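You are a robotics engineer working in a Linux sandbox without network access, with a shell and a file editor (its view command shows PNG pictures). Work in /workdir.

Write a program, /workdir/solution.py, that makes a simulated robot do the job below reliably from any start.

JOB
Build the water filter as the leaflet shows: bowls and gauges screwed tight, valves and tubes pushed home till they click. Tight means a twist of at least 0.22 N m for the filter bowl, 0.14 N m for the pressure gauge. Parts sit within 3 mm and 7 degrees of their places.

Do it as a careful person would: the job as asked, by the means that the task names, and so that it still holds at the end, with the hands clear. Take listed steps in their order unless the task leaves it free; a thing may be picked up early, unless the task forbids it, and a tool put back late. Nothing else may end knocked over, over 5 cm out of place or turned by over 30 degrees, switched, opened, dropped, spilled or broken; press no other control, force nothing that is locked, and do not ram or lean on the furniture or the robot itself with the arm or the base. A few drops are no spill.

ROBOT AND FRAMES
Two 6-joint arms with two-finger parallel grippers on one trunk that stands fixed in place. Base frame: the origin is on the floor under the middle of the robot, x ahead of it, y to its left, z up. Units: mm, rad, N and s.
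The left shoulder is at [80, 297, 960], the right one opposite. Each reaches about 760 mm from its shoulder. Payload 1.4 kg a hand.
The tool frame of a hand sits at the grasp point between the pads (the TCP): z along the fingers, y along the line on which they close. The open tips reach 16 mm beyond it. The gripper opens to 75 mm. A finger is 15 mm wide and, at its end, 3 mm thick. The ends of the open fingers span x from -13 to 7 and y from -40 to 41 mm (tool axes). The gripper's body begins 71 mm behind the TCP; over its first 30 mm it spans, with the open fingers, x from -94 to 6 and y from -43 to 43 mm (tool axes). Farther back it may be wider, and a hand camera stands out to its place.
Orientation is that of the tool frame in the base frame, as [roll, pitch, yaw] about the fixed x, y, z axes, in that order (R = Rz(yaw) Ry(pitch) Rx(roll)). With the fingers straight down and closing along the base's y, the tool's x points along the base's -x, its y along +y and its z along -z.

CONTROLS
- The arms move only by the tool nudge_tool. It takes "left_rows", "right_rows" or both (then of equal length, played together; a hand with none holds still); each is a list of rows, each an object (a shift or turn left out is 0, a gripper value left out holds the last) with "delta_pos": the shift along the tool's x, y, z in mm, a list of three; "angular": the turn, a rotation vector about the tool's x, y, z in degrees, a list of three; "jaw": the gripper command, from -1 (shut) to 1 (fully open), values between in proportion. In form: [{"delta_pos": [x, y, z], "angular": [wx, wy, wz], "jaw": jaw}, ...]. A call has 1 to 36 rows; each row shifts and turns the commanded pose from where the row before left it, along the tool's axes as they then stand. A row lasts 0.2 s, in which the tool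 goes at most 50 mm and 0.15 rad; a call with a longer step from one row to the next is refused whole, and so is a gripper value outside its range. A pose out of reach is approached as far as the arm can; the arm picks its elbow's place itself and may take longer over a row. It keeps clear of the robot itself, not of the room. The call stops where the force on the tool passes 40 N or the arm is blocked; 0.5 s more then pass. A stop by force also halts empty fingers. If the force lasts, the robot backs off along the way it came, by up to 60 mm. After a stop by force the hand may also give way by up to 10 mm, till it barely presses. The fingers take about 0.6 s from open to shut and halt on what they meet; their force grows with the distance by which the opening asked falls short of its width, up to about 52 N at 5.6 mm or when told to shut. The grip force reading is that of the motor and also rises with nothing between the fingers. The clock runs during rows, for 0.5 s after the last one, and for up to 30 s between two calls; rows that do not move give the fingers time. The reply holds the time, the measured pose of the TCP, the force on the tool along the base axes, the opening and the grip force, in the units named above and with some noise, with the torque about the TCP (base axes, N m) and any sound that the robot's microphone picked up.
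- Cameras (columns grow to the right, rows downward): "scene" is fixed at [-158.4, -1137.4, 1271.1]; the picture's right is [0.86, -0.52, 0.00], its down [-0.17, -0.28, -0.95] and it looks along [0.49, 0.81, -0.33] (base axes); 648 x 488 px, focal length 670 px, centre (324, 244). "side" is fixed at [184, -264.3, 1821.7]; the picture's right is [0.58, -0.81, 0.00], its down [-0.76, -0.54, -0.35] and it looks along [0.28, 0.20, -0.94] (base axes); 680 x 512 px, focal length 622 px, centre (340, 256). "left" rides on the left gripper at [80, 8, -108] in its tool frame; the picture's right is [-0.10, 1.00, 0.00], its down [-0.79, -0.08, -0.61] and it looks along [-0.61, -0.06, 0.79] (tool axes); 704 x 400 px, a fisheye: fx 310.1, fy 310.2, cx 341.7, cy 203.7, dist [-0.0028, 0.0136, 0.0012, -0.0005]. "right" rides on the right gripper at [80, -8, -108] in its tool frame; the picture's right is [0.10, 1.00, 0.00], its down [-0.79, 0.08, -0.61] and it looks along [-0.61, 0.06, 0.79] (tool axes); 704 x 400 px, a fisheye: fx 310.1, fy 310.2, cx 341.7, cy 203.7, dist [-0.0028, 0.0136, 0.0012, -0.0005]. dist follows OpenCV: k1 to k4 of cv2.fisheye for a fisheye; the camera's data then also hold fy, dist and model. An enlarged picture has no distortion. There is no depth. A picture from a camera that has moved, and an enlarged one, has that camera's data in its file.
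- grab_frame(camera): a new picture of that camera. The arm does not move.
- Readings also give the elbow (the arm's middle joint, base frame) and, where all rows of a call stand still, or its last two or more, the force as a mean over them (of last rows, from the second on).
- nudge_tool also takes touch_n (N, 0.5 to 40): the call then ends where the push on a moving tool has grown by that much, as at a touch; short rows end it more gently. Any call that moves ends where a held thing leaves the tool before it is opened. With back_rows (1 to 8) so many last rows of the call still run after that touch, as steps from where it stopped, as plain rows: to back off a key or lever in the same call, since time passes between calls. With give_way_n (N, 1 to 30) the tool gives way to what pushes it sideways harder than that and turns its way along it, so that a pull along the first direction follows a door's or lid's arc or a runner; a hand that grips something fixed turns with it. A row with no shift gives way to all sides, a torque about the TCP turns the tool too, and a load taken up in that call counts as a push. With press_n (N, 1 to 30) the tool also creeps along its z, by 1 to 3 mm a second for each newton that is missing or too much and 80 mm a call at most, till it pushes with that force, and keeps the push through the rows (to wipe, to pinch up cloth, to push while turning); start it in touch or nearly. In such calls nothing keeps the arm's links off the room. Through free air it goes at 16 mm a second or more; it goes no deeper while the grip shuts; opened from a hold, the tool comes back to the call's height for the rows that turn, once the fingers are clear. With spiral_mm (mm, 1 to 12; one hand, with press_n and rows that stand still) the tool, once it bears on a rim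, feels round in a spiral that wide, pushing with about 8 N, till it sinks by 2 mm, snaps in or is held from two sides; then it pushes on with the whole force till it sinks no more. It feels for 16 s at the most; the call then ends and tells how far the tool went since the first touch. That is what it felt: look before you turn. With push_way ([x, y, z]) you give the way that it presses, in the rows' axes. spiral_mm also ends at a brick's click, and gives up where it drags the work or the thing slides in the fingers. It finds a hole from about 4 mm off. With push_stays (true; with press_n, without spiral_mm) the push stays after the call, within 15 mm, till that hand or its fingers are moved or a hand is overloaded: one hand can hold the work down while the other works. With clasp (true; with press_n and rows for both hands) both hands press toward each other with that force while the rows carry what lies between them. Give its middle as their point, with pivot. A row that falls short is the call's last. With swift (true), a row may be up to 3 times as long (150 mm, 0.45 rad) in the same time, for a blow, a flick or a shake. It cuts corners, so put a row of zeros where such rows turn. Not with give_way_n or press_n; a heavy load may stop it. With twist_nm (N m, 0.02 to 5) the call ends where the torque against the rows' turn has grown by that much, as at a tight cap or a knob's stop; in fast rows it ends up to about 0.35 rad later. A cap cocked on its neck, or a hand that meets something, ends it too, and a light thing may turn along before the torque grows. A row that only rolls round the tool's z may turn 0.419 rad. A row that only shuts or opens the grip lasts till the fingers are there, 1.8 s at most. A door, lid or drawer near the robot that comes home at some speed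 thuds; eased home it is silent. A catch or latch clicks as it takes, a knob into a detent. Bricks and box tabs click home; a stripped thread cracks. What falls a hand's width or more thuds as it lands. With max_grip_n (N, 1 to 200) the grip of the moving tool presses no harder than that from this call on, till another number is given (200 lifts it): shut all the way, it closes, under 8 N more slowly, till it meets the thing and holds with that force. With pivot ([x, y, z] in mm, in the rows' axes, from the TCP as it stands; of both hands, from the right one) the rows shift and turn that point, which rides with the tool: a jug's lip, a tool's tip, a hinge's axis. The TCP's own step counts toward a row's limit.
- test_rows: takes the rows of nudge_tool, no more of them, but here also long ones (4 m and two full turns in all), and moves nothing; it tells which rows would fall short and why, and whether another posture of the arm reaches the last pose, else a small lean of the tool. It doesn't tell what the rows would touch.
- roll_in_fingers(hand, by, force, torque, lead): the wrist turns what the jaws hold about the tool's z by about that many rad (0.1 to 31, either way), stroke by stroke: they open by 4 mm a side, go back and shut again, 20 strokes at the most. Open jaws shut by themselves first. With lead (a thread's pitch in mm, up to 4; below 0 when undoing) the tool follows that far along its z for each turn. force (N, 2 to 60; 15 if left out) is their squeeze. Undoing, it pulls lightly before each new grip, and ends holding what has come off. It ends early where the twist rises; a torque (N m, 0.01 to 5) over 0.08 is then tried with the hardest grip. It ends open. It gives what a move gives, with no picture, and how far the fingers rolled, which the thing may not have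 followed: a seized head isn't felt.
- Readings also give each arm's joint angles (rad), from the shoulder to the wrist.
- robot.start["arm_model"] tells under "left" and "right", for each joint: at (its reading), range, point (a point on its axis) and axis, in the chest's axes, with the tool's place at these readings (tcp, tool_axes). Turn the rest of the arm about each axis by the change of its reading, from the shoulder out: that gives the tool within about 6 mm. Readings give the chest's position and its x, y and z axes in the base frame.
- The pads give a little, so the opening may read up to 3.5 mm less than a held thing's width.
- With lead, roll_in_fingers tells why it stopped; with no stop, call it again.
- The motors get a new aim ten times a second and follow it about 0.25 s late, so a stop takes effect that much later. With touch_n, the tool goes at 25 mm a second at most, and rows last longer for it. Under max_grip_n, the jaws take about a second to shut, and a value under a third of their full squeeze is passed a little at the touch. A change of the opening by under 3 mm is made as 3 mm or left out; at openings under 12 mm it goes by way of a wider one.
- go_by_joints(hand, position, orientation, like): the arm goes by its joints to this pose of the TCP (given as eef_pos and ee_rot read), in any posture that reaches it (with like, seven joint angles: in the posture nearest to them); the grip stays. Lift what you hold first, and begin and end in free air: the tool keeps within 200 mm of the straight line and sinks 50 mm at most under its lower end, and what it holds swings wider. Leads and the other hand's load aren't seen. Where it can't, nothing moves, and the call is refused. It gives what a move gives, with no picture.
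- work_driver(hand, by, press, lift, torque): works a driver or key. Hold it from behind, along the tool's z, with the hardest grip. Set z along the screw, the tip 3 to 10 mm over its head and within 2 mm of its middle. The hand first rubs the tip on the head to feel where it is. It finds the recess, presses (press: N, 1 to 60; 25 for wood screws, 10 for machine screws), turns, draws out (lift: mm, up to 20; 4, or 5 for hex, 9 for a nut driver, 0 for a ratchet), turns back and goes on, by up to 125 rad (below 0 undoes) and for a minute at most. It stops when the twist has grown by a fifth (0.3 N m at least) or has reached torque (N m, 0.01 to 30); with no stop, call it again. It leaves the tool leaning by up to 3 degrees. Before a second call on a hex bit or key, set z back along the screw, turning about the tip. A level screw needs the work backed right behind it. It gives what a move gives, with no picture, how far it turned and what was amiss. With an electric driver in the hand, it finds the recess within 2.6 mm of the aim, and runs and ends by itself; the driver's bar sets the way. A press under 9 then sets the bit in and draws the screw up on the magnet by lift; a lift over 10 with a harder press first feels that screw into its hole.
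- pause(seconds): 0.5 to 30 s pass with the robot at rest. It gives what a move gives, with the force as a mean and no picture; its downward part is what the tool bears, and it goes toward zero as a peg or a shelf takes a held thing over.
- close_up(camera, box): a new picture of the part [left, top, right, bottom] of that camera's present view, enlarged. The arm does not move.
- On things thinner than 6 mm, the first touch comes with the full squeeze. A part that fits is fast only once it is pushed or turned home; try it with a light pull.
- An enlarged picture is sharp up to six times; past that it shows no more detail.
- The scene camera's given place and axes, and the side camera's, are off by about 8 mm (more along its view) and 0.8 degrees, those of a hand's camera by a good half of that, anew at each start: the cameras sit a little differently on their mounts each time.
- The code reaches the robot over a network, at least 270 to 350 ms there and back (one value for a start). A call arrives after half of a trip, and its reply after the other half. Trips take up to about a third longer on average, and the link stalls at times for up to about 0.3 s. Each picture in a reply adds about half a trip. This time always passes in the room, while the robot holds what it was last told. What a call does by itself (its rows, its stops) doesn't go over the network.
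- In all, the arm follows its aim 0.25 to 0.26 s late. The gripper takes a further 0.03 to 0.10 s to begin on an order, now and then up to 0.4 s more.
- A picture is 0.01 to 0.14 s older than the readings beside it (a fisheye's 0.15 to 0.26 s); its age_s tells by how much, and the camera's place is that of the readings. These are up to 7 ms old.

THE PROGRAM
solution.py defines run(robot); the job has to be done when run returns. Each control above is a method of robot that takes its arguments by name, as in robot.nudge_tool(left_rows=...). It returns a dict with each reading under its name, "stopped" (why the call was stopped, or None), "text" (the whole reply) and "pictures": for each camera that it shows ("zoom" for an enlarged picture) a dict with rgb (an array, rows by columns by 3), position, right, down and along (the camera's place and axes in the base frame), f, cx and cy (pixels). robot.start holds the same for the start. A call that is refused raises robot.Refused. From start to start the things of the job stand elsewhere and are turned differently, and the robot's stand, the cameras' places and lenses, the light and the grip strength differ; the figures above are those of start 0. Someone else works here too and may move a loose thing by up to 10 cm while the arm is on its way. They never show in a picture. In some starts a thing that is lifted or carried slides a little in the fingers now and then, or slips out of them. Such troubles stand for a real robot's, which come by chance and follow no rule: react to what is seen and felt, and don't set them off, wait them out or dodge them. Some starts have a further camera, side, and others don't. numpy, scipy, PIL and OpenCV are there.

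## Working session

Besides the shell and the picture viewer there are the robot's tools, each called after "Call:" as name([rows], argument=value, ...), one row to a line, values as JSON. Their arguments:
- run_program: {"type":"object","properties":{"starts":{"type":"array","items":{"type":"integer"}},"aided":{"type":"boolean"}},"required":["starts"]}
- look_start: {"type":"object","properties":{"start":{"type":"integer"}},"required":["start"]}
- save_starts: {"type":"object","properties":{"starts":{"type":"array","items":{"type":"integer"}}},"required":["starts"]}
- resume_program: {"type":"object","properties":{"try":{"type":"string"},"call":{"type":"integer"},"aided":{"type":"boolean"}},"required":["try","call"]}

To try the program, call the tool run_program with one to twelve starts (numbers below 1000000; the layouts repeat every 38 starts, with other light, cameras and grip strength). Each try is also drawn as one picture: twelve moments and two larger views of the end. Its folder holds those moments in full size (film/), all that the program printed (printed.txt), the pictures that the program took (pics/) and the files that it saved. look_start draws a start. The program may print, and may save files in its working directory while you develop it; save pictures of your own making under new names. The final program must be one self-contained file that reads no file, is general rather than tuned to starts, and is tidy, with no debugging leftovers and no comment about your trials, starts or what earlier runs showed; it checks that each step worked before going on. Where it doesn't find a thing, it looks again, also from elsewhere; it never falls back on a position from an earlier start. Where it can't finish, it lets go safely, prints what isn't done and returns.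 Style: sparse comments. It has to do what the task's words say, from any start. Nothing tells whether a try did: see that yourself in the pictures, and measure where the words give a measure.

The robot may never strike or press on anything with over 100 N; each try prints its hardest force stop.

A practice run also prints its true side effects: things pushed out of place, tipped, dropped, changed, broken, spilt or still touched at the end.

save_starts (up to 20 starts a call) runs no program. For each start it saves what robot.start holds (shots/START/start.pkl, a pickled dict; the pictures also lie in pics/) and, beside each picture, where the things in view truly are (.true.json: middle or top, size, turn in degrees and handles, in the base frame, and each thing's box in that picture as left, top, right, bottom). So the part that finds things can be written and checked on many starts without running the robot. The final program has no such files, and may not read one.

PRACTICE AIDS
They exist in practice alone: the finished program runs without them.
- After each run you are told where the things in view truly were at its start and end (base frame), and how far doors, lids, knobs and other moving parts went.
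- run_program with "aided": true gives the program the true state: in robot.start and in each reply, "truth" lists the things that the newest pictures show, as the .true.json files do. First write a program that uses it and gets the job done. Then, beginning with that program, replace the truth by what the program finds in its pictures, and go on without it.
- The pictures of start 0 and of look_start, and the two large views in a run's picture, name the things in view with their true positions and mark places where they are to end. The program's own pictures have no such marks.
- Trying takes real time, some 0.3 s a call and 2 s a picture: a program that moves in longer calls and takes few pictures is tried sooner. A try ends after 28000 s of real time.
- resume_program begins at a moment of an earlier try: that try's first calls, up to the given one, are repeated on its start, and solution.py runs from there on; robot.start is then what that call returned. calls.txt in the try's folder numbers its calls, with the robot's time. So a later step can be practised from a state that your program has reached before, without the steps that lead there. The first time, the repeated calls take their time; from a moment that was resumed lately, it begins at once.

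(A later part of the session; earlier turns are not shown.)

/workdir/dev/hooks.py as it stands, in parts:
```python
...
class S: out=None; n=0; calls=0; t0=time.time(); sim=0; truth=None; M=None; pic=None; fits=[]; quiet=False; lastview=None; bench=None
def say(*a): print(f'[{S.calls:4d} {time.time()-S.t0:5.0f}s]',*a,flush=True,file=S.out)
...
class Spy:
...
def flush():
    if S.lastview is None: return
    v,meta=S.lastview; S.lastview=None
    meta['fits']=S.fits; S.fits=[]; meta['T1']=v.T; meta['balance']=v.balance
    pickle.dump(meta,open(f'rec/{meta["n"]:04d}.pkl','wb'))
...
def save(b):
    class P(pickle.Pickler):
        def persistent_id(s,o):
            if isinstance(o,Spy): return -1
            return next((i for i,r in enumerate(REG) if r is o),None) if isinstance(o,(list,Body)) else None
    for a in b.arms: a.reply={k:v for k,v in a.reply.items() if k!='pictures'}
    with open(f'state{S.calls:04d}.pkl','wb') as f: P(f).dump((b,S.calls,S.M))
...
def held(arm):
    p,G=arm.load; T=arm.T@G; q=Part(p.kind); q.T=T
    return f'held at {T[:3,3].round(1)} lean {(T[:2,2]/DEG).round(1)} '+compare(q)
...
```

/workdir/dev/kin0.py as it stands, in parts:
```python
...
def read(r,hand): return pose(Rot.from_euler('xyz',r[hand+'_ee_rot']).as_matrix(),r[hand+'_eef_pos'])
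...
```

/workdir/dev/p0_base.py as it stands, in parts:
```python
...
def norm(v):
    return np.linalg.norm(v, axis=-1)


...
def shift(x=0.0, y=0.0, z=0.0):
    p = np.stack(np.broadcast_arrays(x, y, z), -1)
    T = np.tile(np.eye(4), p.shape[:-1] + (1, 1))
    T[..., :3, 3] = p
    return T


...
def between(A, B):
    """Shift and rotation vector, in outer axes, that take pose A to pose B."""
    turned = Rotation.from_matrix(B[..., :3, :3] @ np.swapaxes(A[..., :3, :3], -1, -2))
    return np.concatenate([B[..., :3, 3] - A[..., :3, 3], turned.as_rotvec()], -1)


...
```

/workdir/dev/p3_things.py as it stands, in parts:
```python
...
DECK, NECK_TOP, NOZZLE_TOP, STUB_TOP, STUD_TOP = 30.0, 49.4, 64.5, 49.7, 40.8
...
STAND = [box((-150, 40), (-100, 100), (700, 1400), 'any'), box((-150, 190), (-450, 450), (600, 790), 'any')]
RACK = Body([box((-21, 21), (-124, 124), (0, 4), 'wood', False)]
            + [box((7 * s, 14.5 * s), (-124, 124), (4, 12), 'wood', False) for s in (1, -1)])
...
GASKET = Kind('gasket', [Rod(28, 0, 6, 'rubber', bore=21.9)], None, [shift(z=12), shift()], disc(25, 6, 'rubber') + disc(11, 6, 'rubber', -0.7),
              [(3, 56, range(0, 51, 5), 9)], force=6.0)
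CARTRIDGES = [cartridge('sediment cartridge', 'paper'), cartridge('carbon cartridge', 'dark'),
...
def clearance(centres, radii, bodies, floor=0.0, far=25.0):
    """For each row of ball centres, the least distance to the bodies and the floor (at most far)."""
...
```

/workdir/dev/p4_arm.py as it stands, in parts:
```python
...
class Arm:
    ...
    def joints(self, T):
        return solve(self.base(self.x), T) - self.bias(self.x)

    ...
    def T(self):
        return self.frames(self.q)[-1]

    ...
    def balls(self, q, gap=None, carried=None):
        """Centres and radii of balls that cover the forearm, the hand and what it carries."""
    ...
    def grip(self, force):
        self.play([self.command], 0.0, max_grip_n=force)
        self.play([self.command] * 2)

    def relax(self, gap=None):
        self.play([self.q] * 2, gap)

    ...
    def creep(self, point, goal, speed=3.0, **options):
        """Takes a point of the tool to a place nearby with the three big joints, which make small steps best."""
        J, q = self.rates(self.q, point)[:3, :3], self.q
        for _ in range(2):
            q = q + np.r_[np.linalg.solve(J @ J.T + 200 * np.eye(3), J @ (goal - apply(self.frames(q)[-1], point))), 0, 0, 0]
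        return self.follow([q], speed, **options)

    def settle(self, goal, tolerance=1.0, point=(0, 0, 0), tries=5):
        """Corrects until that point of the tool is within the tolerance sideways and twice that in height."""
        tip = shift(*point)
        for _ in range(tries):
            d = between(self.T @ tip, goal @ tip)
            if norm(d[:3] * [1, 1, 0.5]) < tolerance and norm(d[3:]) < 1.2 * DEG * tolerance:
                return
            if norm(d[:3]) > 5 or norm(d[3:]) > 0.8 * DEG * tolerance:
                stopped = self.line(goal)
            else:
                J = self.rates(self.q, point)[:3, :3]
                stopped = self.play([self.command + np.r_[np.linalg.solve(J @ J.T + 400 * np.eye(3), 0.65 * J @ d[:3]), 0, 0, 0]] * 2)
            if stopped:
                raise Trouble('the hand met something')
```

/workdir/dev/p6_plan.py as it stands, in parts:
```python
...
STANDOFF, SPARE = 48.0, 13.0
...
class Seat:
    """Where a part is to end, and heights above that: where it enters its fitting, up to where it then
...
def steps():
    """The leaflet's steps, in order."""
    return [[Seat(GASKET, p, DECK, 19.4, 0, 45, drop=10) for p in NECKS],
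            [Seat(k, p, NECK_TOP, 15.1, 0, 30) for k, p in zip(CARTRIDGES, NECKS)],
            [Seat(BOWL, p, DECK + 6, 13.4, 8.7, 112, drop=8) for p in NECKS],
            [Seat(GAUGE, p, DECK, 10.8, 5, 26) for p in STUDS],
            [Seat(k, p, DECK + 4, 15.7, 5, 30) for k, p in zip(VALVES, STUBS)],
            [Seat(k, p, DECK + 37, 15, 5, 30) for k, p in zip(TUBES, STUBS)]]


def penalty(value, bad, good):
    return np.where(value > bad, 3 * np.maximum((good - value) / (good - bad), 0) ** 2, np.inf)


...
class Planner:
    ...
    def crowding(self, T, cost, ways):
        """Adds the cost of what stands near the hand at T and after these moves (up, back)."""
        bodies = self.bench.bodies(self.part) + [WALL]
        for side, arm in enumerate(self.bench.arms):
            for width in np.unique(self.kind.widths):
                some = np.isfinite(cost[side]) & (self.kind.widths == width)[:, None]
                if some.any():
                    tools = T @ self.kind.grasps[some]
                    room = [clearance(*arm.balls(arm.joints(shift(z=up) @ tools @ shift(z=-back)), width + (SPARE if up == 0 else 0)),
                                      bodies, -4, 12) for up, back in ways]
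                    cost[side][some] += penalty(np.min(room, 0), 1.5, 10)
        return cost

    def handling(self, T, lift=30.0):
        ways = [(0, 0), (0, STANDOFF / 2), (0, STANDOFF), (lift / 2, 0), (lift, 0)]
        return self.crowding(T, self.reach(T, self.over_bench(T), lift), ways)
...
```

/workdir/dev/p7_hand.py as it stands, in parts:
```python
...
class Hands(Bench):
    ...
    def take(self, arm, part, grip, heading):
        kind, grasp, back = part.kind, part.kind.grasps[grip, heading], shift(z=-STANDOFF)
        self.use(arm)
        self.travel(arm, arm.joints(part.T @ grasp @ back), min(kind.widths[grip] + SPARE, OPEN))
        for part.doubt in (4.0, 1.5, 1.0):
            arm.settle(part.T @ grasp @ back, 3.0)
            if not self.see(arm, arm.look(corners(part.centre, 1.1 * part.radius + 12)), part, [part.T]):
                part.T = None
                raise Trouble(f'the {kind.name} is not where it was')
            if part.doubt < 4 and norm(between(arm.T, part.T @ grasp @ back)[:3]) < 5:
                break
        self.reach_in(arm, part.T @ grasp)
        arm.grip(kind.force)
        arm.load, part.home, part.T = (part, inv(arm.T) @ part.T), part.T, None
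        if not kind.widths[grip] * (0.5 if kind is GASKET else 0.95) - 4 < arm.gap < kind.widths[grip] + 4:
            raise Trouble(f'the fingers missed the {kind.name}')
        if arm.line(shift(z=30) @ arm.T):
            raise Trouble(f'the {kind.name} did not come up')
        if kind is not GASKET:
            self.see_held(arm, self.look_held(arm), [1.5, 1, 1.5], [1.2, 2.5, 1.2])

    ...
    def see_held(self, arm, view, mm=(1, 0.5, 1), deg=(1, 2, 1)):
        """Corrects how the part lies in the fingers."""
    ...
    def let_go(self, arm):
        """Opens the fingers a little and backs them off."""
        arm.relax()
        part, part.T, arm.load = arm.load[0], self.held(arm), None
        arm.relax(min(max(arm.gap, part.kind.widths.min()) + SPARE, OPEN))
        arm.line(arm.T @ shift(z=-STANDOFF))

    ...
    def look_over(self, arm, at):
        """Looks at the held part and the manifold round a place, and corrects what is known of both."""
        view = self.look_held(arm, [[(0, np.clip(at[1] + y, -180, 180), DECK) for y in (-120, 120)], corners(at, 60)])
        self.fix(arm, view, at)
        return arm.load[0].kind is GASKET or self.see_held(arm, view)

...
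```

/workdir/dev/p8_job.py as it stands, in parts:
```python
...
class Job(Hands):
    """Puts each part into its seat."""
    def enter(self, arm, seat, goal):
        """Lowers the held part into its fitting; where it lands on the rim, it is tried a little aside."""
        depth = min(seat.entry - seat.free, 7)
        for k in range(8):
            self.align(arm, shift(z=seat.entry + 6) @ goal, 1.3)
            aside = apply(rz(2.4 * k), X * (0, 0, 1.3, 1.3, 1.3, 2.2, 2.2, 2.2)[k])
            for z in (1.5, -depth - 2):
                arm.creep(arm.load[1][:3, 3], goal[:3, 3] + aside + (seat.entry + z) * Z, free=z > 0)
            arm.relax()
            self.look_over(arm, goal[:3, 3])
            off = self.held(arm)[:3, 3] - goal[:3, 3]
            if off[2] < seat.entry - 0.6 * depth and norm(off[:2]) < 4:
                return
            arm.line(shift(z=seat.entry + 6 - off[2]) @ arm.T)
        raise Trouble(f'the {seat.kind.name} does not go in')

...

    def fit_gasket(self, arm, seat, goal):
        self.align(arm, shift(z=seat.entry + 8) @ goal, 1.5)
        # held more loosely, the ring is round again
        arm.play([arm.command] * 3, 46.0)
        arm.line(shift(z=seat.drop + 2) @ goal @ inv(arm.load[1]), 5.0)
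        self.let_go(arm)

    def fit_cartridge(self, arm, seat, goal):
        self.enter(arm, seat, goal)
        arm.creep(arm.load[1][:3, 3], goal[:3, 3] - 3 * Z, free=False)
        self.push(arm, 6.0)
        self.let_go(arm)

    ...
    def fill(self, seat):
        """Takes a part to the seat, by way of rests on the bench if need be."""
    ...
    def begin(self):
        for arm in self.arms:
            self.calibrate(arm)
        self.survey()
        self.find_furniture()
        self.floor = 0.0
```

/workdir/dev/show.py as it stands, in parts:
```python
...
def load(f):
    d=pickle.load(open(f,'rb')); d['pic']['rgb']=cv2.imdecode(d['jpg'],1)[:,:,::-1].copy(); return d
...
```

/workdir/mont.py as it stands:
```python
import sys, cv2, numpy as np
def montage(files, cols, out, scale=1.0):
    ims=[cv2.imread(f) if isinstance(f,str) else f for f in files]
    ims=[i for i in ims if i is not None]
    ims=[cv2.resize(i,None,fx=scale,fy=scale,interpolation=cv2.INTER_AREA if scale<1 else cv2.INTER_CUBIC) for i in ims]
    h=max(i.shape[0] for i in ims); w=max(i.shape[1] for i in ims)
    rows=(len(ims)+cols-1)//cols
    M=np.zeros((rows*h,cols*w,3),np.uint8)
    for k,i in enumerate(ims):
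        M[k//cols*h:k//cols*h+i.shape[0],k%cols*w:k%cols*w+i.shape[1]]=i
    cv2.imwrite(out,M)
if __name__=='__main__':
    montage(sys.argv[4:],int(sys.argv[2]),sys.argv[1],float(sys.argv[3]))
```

```bash
cd /workdir/dev
cat > sub.py <<'E'
def sub(f,a,b,n=1):
    s=open(f).read(); assert s.count(a)>=1,(f,a); open(f,'w').write(s.replace(a,b) if n==0 else s.replace(a,b,n))
def cut(f,a,b,new):
    s=open(f).read(); i=s.index(a); j=s.index(b,i+1) if b else len(s); open(f,'w').write(s[:i]+new+s[j:])
E
python3 - <<'E'
from sub import *
sub('p3_things.py',"[(3, 56, range(0, 51, 5), 9)], force=6.0)","[(3, 56, range(0, 51, 5), 10)], force=6.0)")
sub('p3_things.py',"box((-21, 21), (-124, 124), (0, 4), 'wood', False)","box((-21, 21), (-124, 124), (0, 5), 'wood', False)")
sub('p4_arm.py','''"""Corrects until that point of the tool is within the tolerance sideways and twice that in height."""''','''"""Corrects until that point of the tool is within the tolerance."""''')
sub('p4_arm.py',"norm(d[:3] * [1, 1, 0.5]) < tolerance","norm(d[:3] * [1, 1, 0.8]) < tolerance")
sub('p6_plan.py','''                    cost[side][some] += penalty(np.min(room, 0), 1.5, 10)
''','''                    cost[side][some] += penalty(np.min(room, 0), 1.5, 10)
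                    if self.kind is GASKET and T[2, 3] < DECK:
                        squashed = clearance(*arm.balls(arm.joints(tools), 35.0), bodies, -4, 12)
                        cost[side][some] += np.where(squashed > 2, 0, 12)
''')
sub('p6_plan.py',"Seat(GASKET, p, DECK, 19.4, 0, 45, drop=10)","Seat(GASKET, p, DECK, 19.4, 14, 45, drop=9)")
sub('p7_hand.py','''        arm.load, part.home, part.T = (part, inv(arm.T) @ part.T), part.T, None
''','''        if kind is GASKET and arm.gap > 41:
            # the fingertips have met the rack
            arm.relax(kind.widths[grip] + SPARE)
            arm.settle(shift(z=3) @ part.T @ grasp, 1.2)
            arm.grip(kind.force)
        arm.load, part.home, part.T = (part, inv(arm.T) @ part.T), part.T, None
''')
sub('p7_hand.py',"return arm.load[0].kind is GASKET or self.see_held(arm, view)","return self.see_held(arm, view, *([(2, 0.5, 2), (1, 6, 1)] if arm.load[0].kind is GASKET else []))")
sub('p8_job.py','''            off = self.held(arm)[:3, 3] - goal[:3, 3]
            if off[2] < seat.entry - 0.6 * depth and norm(off[:2]) < 4:''','''            off = between(goal, self.held(arm))
            if off[2] < seat.entry - 0.6 * depth and norm(off[:2]) < 4 and norm(off[3:5]) < 8 * DEG:''')
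cut('p8_job.py',"    def fit_gasket","    def fit_cartridge",'''    def fit_gasket(self, arm, seat, goal):
        self.enter(arm, seat, goal)
        arm.creep(arm.load[1][:3, 3], goal[:3, 3] + (seat.drop - 2) * Z)
        self.let_go(arm)

''')
E
cat > ../solution.py <<'E'
import sys
sys.path.insert(0,'/workdir/dev')
from hooks import *
def run(robot):
    b=Job(Spy(robot)); S.quiet=True
    try:
        b.begin(); b.steps=steps(); save(b)
        for step in b.steps[:3]:
            for seat in step: b.fill(seat)
    except Trouble as t: say('TROUBLE',t)
    finally: flush()
E
cat > lg.sh <<'E'
#!/bin/bash
# lg.sh RUN [grep-args]: short log
for d in /workdir/runs/$1*; do echo "== $d"; sed -n '/plan /,$p' $d/log.txt | grep -v "   see [a-z ]*True\|route\|fit " | grep -E "${2:-.}" | sed 's/held at//; s/yaw [-0-9./]* //; s/  */ /g' | cut -c1-${3:-150}; done
E
chmod +x lg.sh
```

```text
(no output)
```

Call:
run_program(starts=[39,40,41], aided=true)

```text
start 39: the program ran to its end; ended at 139 s after 89 calls; force stops 0; side effects: none; picture: runs/029_start39/film.png
truly, at the start (base frame, mm): bowl gasket middle [415.0, 173.0, 755.0], turned -90.0 degrees; sediment cartridge middle [430.0, 405.0, 782.0], turned 173.0 degrees; bowl gasket middle [415.0, 85.0, 755.0], turned -90.0 degrees; carbon cartridge middle [368.0, 260.0, 782.0], turned -136.0 degrees; bowl gasket middle [415.0, -3.0, 755.0], turned -90.0 degrees; polishing cartridge middle [519.0, 492.0, 782.0], turned -70.0 degrees; filter bowl middle [368.0, -351.0, 767.0], turned 0.0 degrees; filter bowl middle [441.0, -165.0, 767.0], turned -39.0 degrees; filter bowl middle [691.0, -197.0, 767.0], turned 144.0 degrees; pressure gauge middle [446.0, 270.0, 757.0], turned 8.0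 degrees; inlet valve middle [371.0, 490.0, 751.0], turned -59.0 degrees; inlet tube middle [492.0, -280.0, 781.0], turned -90.0 degrees; pressure gauge middle [567.0, 399.0, 757.0], turned 127.0 degrees; outlet valve middle [489.0, -42.0, 751.0], turned -2.0 degrees; outlet tube middle [548.0, -280.0, 781.0], turned -90.0 degrees
truly, at the end (base frame, mm): bowl gasket middle [415.0, 173.0, 755.0], turned -90.0 degrees; sediment cartridge middle [430.0, 405.0, 782.0], turned 173.0 degrees; bowl gasket middle [415.0, 85.0, 755.0], turned -90.0 degrees; carbon cartridge middle [368.0, 260.0, 782.0], turned -136.0 degrees; bowl gasket middle [415.0, -3.0, 755.0], turned -90.0 degrees; polishing cartridge middle [519.0, 492.0, 782.0], turned -70.0 degrees; filter bowl middle [368.0, -351.0, 767.0], turned 0.0 degrees; filter bowl middle [441.0, -165.0, 767.0], turned -39.0 degrees; filter bowl middle [691.0, -197.0, 767.0], turned 144.0 degrees; pressure gauge middle [446.0, 270.0, 757.0], turned 8.0 degrees; inlet valve middle [371.0, 490.0, 751.0], turned -59.0 degrees; inlet tube middle [492.0, -280.0, 781.0], turned -90.0 degrees; pressure gauge middle [567.0, 399.0, 757.0], turned 127.0 degrees; outlet valve middle [489.0, -42.0, 751.0], turned -2.0 degrees; outlet tube middle [548.0, -280.0, 781.0], turned -90.0 degrees; leaflet middle [754.0, 85.0, 873.0], turned -90.0 degrees

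start 40: the program ran to its end; ended at 1360 s after 740 calls; force stops 0; side effects: none; picture: runs/029_start40/film.png
truly, at the start (base frame, mm): bowl gasket middle [365.0, 123.0, 755.0], turned -90.0 degrees; sediment cartridge middle [658.0, 301.0, 782.0], turned 30.0 degrees; bowl gasket middle [365.0, 35.0, 755.0], turned -90.0 degrees; carbon cartridge middle [500.0, 386.0, 782.0], turned -176.0 degrees; bowl gasket middle [365.0, -53.0, 755.0], turned -90.0 degrees; polishing cartridge middle [377.0, 223.0, 782.0], turned -150.0 degrees; filter bowl middle [351.0, -217.0, 767.0], turned 61.0 degrees; filter bowl middle [393.0, -431.0, 767.0], turned -105.0 degrees; filter bowl middle [632.0, -299.0, 767.0], turned -82.0 degrees; pressure gauge middle [578.0, 433.0, 757.0], turned 112.0 degrees; inlet valve middle [316.0, 227.0, 751.0], turned -9.0 degrees; inlet tube middle [442.0, -330.0, 781.0], turned -90.0 degrees; pressure gauge middle [550.0, 298.0, 757.0], turned 110.0 degrees; outlet valve middle [328.0, -411.0, 751.0], turned 19.0 degrees; outlet tube middle [498.0, -330.0, 781.0], turned -90.0 degrees
truly, at the end (base frame, mm): bowl gasket middle [523.0, 115.0, 773.0], turned -119.0 degrees; sediment cartridge middle [523.0, 115.0, 832.0], turned 30.0 degrees; bowl gasket middle [523.0, 35.0, 773.0], turned -27.0 degrees; carbon cartridge middle [523.0, 35.0, 832.0], turned 154.0 degrees; bowl gasket middle [523.0, -45.0, 773.0], turned -120.0 degrees; polishing cartridge middle [523.0, -45.0, 832.0], turned 165.0 degrees; filter bowl middle [523.0, 115.0, 840.0], turned 103.0 degrees; filter bowl middle [523.0, -45.0, 840.0], turned 163.0 degrees; filter bowl middle [523.0, 35.0, 840.0], turned 148.0 degrees; pressure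 gauge middle [578.0, 433.0, 757.0], turned 112.0 degrees; inlet valve middle [316.0, 227.0, 751.0], turned -9.0 degrees; inlet tube middle [442.0, -330.0, 781.0], turned -90.0 degrees; pressure gauge middle [550.0, 298.0, 757.0], turned 110.0 degrees; outlet valve middle [328.0, -411.0, 751.0], turned 19.0 degrees; outlet tube middle [498.0, -330.0, 781.0], turned -90.0 degrees; leaflet middle [695.0, 18.0, 873.0], turned -92.0 degrees

start 41: the program ran to its end; ended at 178 s after 128 calls; force stops 0; side effects: sink gasket0 is still touched; picture: runs/029_start41/film.png
truly, at the start (base frame, mm): bowl gasket middle [365.0, 73.0, 755.0], turned -90.0 degrees; sediment cartridge middle [477.0, 387.0, 782.0], turned -14.0 degrees; bowl gasket middle [365.0, -15.0, 755.0], turned -90.0 degrees; carbon cartridge middle [409.0, 202.0, 782.0], turned -73.0 degrees; bowl gasket middle [365.0, -103.0, 755.0], turned -90.0 degrees; polishing cartridge middle [301.0, 312.0, 782.0], turned 3.0 degrees; filter bowl middle [361.0, -469.0, 767.0], turned 143.0 degrees; filter bowl middle [324.0, -341.0, 767.0], turned -166.0 degrees; filter bowl middle [539.0, -248.0, 767.0], turned 163.0 degrees; pressure gauge middle [551.0, 189.0, 757.0], turned -168.0 degrees; inlet valve middle [327.0, 213.0, 751.0], turned -163.0 degrees; inlet tube middle [442.0, -380.0, 781.0], turned -90.0 degrees; pressure gauge middle [356.0, 412.0, 757.0], turned 0.0 degrees; outlet valve middle [370.0, -205.0, 751.0], turned -128.0 degrees; outlet tube middle [498.0, -380.0, 781.0], turned -90.0 degrees
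truly, at the end (base frame, mm): bowl gasket middle [526.0, 64.0, 799.0], turned -40.0 degrees; sediment cartridge middle [477.0, 387.0, 782.0], turned -14.0 degrees; bowl gasket middle [365.0, -15.0, 755.0], turned -90.0 degrees; carbon cartridge middle [409.0, 202.0, 782.0], turned -73.0 degrees; bowl gasket middle [365.0, -103.0, 755.0], turned -90.0 degrees; polishing cartridge middle [301.0, 312.0, 782.0], turned 3.0 degrees; filter bowl middle [361.0, -469.0, 767.0], turned 143.0 degrees; filter bowl middle [324.0, -341.0, 767.0], turned -166.0 degrees; filter bowl middle [539.0, -248.0, 767.0], turned 163.0 degrees; pressure gauge middle [551.0, 189.0, 757.0], turned -168.0 degrees; inlet valve middle [327.0, 213.0, 751.0], turned -163.0 degrees; inlet tube middle [442.0, -380.0, 781.0], turned -90.0 degrees; pressure gauge middle [356.0, 412.0, 757.0], turned 0.0 degrees; outlet valve middle [370.0, -205.0, 751.0], turned -128.0 degrees; outlet tube middle [498.0, -380.0, 781.0], turned -90.0 degrees; leaflet middle [704.0, -15.0, 873.0], turned -90.0 degrees
```

```bash
cd /workdir/dev; ./lg.sh 029 "plan|check|TROUBLE|STOP|SOUND|False"
```

```text
== /workdir/runs/029_start39
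[ 78 115s] plan gasket at [-150. 88. 15.] c3.9 left h3 t0 270>90 seat 0.2s
[ 89 129s] see gasket False 
[ 89 129s] TROUBLE the gasket is not where it was
== /workdir/runs/029_start40
[ 72 109s] plan gasket at [-149. 88. 15.] c3.5 left h3 t0 270>240 seat 0.3s
[ 101 149s] check gasket True [-0.8 0.5 -1.1 -1.7 1.4 0. ] TRUE [ 8. 80. 33.] tilt 0 want [ 8.5 80. 33. ]
[ 101 149s] plan gasket at [-150. -1. 15.] c4.1 left h3 t15 270>330 seat 0.3s
[ 131 190s] check gasket True [-0.3 0.1 -0.7 -0.5 0.1 0. ] TRUE [ 8. 0. 33.] tilt 0 want [ 8.5 0. 33. ]
[ 131 190s] plan gasket at [-149. -88. 15.] c4.2 right h3 t20 90>60 seat 0.3s
[ 168 239s] check gasket True [-0.2 -0. -1.1 0.5 -0. -0. ] TRUE [ 8. -80. 33.] tilt 0 want [ 8.5 -80. 33. ]
[ 168 239s] plan sediment cartridge at [138. 263. 43.] c2.9 left h68 t40 0>0 seat 0.2s
[ 171 245s] see gauge False 
[ 171 245s] see gauge False 
[ 207 293s] check sediment cartridge True [-0.8 0.3 0.8 -0.1 0.2 0. ] TRUE [ 8. 80. 92.] tilt 0 want [ 8.5 80. 91.9]
[ 207 294s] plan carbon cartridge at [-16. 348. 43.] c2.6 left h68 t20 0>330 seat 0.2s
[ 290 415s] check carbon cartridge True [-1.2 0.7 2. -0.3 0.2 0. ] TRUE [ 8. 0. 92.] tilt 0 want [ 8.5 0. 91.9]
[ 290 415s] plan polishing cartridge at [-139. 186. 45.] c2.7 left h55 t30 0>315 seat 0.3s
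[ 330 472s] check polishing cartridge True [-0.5 0.8 1.3 -0.4 0.4 -0. ] TRUE [ 8. -80. 92.] tilt 0 want [ 8.5 -80. 91.9]
[ 330 472s] plan bowl at [-164. -254. 27.] c3.1 left h64 t-45 165>90 seat 0.3s
[ 463 713s] check bowl True [-0.1 -0.4 -0.4 -0.9 0.5 0. ] TRUE [ 8. 80. 100.] tilt 0 want [ 8.5 80. 99.5]
[ 463 713s] plan bowl at [ 114. -332. 27.] c4.0 right h124 t80 30>0 seat 0.2s
[ 467 720s] see outlet tube False 
[ 595 942s] check bowl True [-0.3 -1.2 -0.2 -1. 0.4 0. ] TRUE [ 8. 0. 100.] tilt 0 want [ 8.5 0. 99.5]
[ 595 942s] plan bowl at [-120. -469. 27.] c3.1 right h124 t50 15>0 seat 0.2s
[ 740 1223s] check bowl True [ 0.2 0.1 -0.3 -0.2 -0.4 -0. ] TRUE [ 8. -80. 100.] tilt 0 want [ 8.5 -80. 99.5]
== /workdir/runs/029_start41
[ 79 118s] plan gasket at [-148. 89. 15.] c4.6 left h3 t15 270>315 seat 0.3s
[ 128 177s] TROUBLE the part could not be lined up
```

```bash
cd /workdir/dev; ./lg.sh 029_start41 | tail -12;  ./lg.sh 029_start40 "creep|twist" 120 | sed -n '1,60p' | cut -c1-110; python3 show.py 029 3 0.6 029_start39:86 029_start39:89 029_start41:128
```

```text
== /workdir/runs/029_start41
[ 79 118s] plan gasket at [-148. 89. 15.] c4.6 left h3 t15 270>315 seat 0.3s
[ 94 137s] grip F [-1.2 -0.2 2. ] M [ 0.03 0.02 -0.01] gap 32.0 grip 4.8
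[ 103 149s] see_held True [ 4.7 83. 54.5] lean [-1.3 1.3] err [ 0.7 0.1 -0.5] tilt 1.8/1
[ 108 156s] see_held True [ 9.9 78.2 53.7] lean [ 0.2 -0.5] err [ 0.9 0.2 -0.3] tilt 0.5/1
[ 115 163s] see_held True [ 7.2 81.7 48.7] lean [-0. 0.] err [ 0.2 -0.3 -0.3] tilt 0.0/1
[ 122 170s] see_held True [13.5 76.3 54.7] lean [-0.5 0.6] err [ 0.5 0.4 -0.3] tilt 0.8/1
[ 128 177s] see_held True [11.6 78.5 55.5] lean [-0.4 0.2] err [ 0.6 -0.5 -0.5] tilt 0.4/1
[ 128 177s] TROUBLE the part could not be lined up
== /workdir/runs/029_start40
[ 92 139s] creep to [ 8.5 80. 50.9] got [10.4 79.9 55. ] F [-5.6 3. 0.2] M [-0.01 0. 0.02] gap 55.5 grip 8.4
[ 93 140s] creep to [ 8.5 80. 42. ] got [ 9.1 80.4 42. ] F [-4.9 2.6 1.7] M [0.02 0.03 0.02] gap 55.5 grip 8.4
[ 96 144s] creep to [ 8.5 80. 37. ] got [ 8.4 81.1 36.8] F [-2.5 0.7 2.2] M [-0.03 0.03 0.03] gap 55.5 grip 8.
[ 122 179s] creep to [ 8.5 0. 50.9] got [ 9.4 -0.7 52.8] F [-1.1 1.5 0.9] M [ 0.01 -0.05 0.03] gap 55.5 grip 8
[ 123 180s] creep to [ 8.5 0. 42. ] got [ 9.6 -0.1 42.2] F [-7.7 4.6 0.6] M [-0.01 0.01 -0.01] gap 55.5 grip 8
[ 127 186s] creep to [ 8.5 0. 37. ] got [ 8.2 -0.6 37.8] F [-9.6 5.9 3.4] M [-0.04 -0.04 0. ] gap 55.5 grip 8.
[ 159 228s] creep to [ 8.5 -80. 50.9] got [ 10. -79.8 55.4] F [-6.4 -3.8 0.6] M [-0.04 0.07 -0.06] gap 55.5 gr
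[ 160 230s] creep to [ 8.5 -80. 42. ] got [ 9.4 -79.9 45.9] F [-1.1 0. 6.7] M [ 0.02 0.14 -0.05] gap 55.5 grip
[ 163 234s] creep to [ 8.5 -80. 37. ] got [ 9.1 -79.9 39.1] F [-7.3 -3.5 1.1] M [ 0. -0.03 -0.06] gap 55.5 gri
[ 197 277s] creep to [ 8.5 80. 66. ] got [ 9.7 79.4 66.7] F [-5.2 3. -0.8] M [-0.04 -0.03 -0.01] gap 34.1 grip
[ 198 279s] creep to [ 8.5 80. 55.5] got [ 8.1 79.8 55.7] F [-5.2 1.5 -0.2] M [-0.01 -0.02 0.01] gap 34.1 grip
[ 202 285s] creep to [ 8.5 80. 46.4] got [ 8.2 80.6 49.6] F [-8.2 4.2 5.7] M [-0.12 0.1 0.03] gap 34.1 grip 56
[ 247 349s] creep to [ 8.5 0. 66. ] got [12.2 1. 72.7] F [-9.7 6.3 -1.7] M [0.07 0.03 0.06] gap 33.8 grip 57.3
[ 248 352s] creep to [ 8.5 0. 55.5] got [12.9 -0.8 64.2] F [-7.3 2.8 9.6] M [0.07 0.13 0.05] gap 33.8 grip 56.
[ 267 377s] creep to [ 8.5 0. 66. ] got [ 8.6 2.8 66.6] F [-5.2 2.7 -2.6] M [ 0.02 -0.04 -0.03] gap 33.8 grip 
[ 268 379s] creep to [ 8.5 0. 55.5] got [ 8.9 1.5 61. ] F [-6. 3.4 -0.1] M [0.02 0.03 0.06] gap 33.8 grip 56.7
[ 279 396s] creep to [ 8.6 -1.3 66. ] got [10.8 -1.2 71.9] F [-4.1 1.9 -0.5] M [ 0.04 -0.01 0.01] gap 33.8 gri
[ 280 399s] creep to [ 8.6 -1.3 55.5] got [ 9.1 0.7 55.5] F [-10. 5.6 -2.4] M [-0.03 -0.07 -0.01] gap 33.8 gri
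[ 284 406s] creep to [ 8.5 0. 46.4] got [ 8.2 -0.4 50.6] F [ 3.9 -1.7 6.4] M [0.07 0. 0.01] gap 33.8 grip 57.2
[ 319 455s] creep to [ 8.5 -80. 66. ] got [ 6.1 -78.4 64.5] F [ 1.6 -1.1 1.2] M [ 0.05 0.06 -0.03] gap 34.1 gr
[ 320 457s] creep to [ 8.5 -80. 55.5] got [ 7.9 -79.9 57.1] F [ 3.6 -2.4 1.1] M [ 0.03 0.07 -0.01] gap 34.1 gr
[ 324 463s] creep to [ 8.5 -80. 46.4] got [ 8.7 -79.2 49.8] F [-6.8 4.7 2.3] M [0.04 0.08 0. ] gap 34.1 grip 5
[ 362 525s] creep to [ 8.5 80. 50.9] got [ 6.2 82.1 51.5] F [ 1.2 -0.2 0.9] M [ 0.06 0.01 -0.01] gap 50.2 grip
[ 363 527s] creep to [ 8.5 80. 42.7] got [ 9.5 80.7 45. ] F [-7.6 0. -0.2] M [ 0. -0.29 0.05] gap 50.2 grip 56
[ 381 552s] twist 0.14 F [-5.6 0.9 -1.9] M [0.01 0.68 0.12] gap 33.2 grip 27.2
[ 388 563s] twist 0.11 F [-7.2 1.4 5.1] M [-0.1 -0.03 0.08] gap 32.5 grip 27.7
[ 395 577s] twist 0.10 F [-5.6 0.8 5.3] M [0.03 0.46 0.08] gap 33.2 grip 24.4
[ 402 590s] twist 0.14 F [-5.4 1.5 3. ] M [0.08 0.61 0.12] gap 32.9 grip 27.5
[ 409 604s] twist 0.12 F [-6.4 2.5 5.5] M [-0.12 0.3 0.1 ] gap 32.9 grip 28.4
[ 416 617s] twist 0.09 F [-7.3 0.9 2.3] M [0.05 0.34 0.06] gap 32.9 grip 27.1
[ 423 631s] twist 0.13 F [-5. 1.6 2.8] M [0.05 0.42 0.11] gap 32.9 grip 28.3
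[ 429 643s] twist 0.12 F [-6.3 0.9 1.7] M [-0.1 0.2 0.1] gap 32.9 grip 26.9
[ 436 656s] twist 0.14 F [-4.9 1.7 5.2] M [0. 0.71 0.12] gap 32.9 grip 27.8
[ 444 672s] twist 0.14 F [-4.9 1.1 2.1] M [0.05 0.67 0.12] gap 33.2 grip 28.7
[ 451 689s] twist 0.11 F [-5.8 0.9 3.5] M [0.04 0.51 0.09] gap 32.9 grip 27.5
[ 458 705s] twist 0.53 F [-8. 1. 0.] M [-0.02 0.06 0.5 ] gap 32.9 grip 27.2
[ 502 771s] creep to [ 8.5 0. 50.9] got [ 8.1 -0.3 49.5] F [-4.4 -3.5 1.5] M [-0.05 0.05 0. ] gap 32.5 grip 56
[ 503 773s] creep to [ 8.5 0. 42.7] got [ 9. 3.2 45.7] F [-3.2 -2.9 4.5] M [-0.11 0.32 0.08] gap 32.5 grip 57.
[ 517 798s] twist 0.12 F [-6.4 2.1 1.3] M [0.03 0.44 0.09] gap 32.9 grip 27.8
[ 524 810s] twist 0.12 F [-6.1 2. 4.2] M [0.03 0.34 0.09] gap 32.5 grip 27.6
[ 531 823s] twist 0.14 F [-6.3 1.8 1.7] M [-0.09 0.38 0.11] gap 32.9 grip 28.8
[ 539 837s] twist 0.18 F [-6. 1.3 1.9] M [0.05 0.64 0.15] gap 32.9 grip 27.7
[ 546 850s] twist 0.15 F [-6.2 1.4 -0.3] M [0.03 0.6 0.12] gap 32.9 grip 28.4
[ 553 862s] twist 0.11 F [ 4.2 -1.9 5.3] M [0.01 0.62 0.13] gap 32.9 grip 27.5
[ 560 876s] twist 0.18 F [-2.5 -1.2 1.1] M [0.13 0.53 0.17] gap 32.9 grip 27.1
[ 567 889s] twist 0.14 F [-6.5 2.3 2.1] M [0.04 0.26 0.11] gap 32.9 grip 27.4
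[ 575 903s] twist 0.16 F [-5.7 2.4 4.7] M [0.02 0.59 0.13] gap 32.9 grip 27.7
[ 582 918s] twist 0.16 F [-5.5 0.3 0.1] M [0.08 0.54 0.13] gap 32.9 grip 27.5
[ 590 934s] twist 0.46 F [-6.2 1.2 3.9] M [0.01 0.13 0.43] gap 32.9 grip 26.8
[ 635 1013s] creep to [ 8.5 -80. 50.9] got [ 8.8 -80.2 52.1] F [-4.2 -2.4 -0.2] M [-0.07 0.08 -0.06] gap 32.5 
[ 636 1016s] creep to [ 8.5 -80. 42.7] got [ 6.5 -82. 44.7] F [-11.6 -6.6 6.1] M [ 0.51 -0.05 0.05] gap 32.5 g
[ 655 1046s] twist 0.12 F [-4. -4. 1.9] M [-0.3 0.22 0.09] gap 32.9 grip 27.6
[ 661 1061s] twist 0.12 F [-4.1 -6.1 1.7] M [-0.31 0.28 0.08] gap 32.9 grip 26.8
[ 668 1075s] twist 0.13 F [-0.7 -2.7 3.2] M [-0.28 0.29 0.12] gap 32.9 grip 27.0
[ 675 1089s] twist 0.12 F [-3.8 -4.2 2.7] M [-0.37 0.23 0.09] gap 32.9 grip 27.9
[ 683 1103s] twist 0.10 F [-4.8 -4.7 1.7] M [-0.32 0.31 0.07] gap 32.9 grip 28.0
[ 689 1116s] twist 0.16 F [-4.7 -5.5 0.5] M [-0.2 0.34 0.12] gap 32.9 grip 26.5
[ 696 1131s] twist 0.10 F [4.6 2.7 2.2] M [-0.33 0.31 0.12] gap 32.9 grip 27.8
[ 704 1146s] twist 0.13 F [-4. -4.7 1.3] M [-0.24 0.19 0.1 ] gap 32.9 grip 27.3
```

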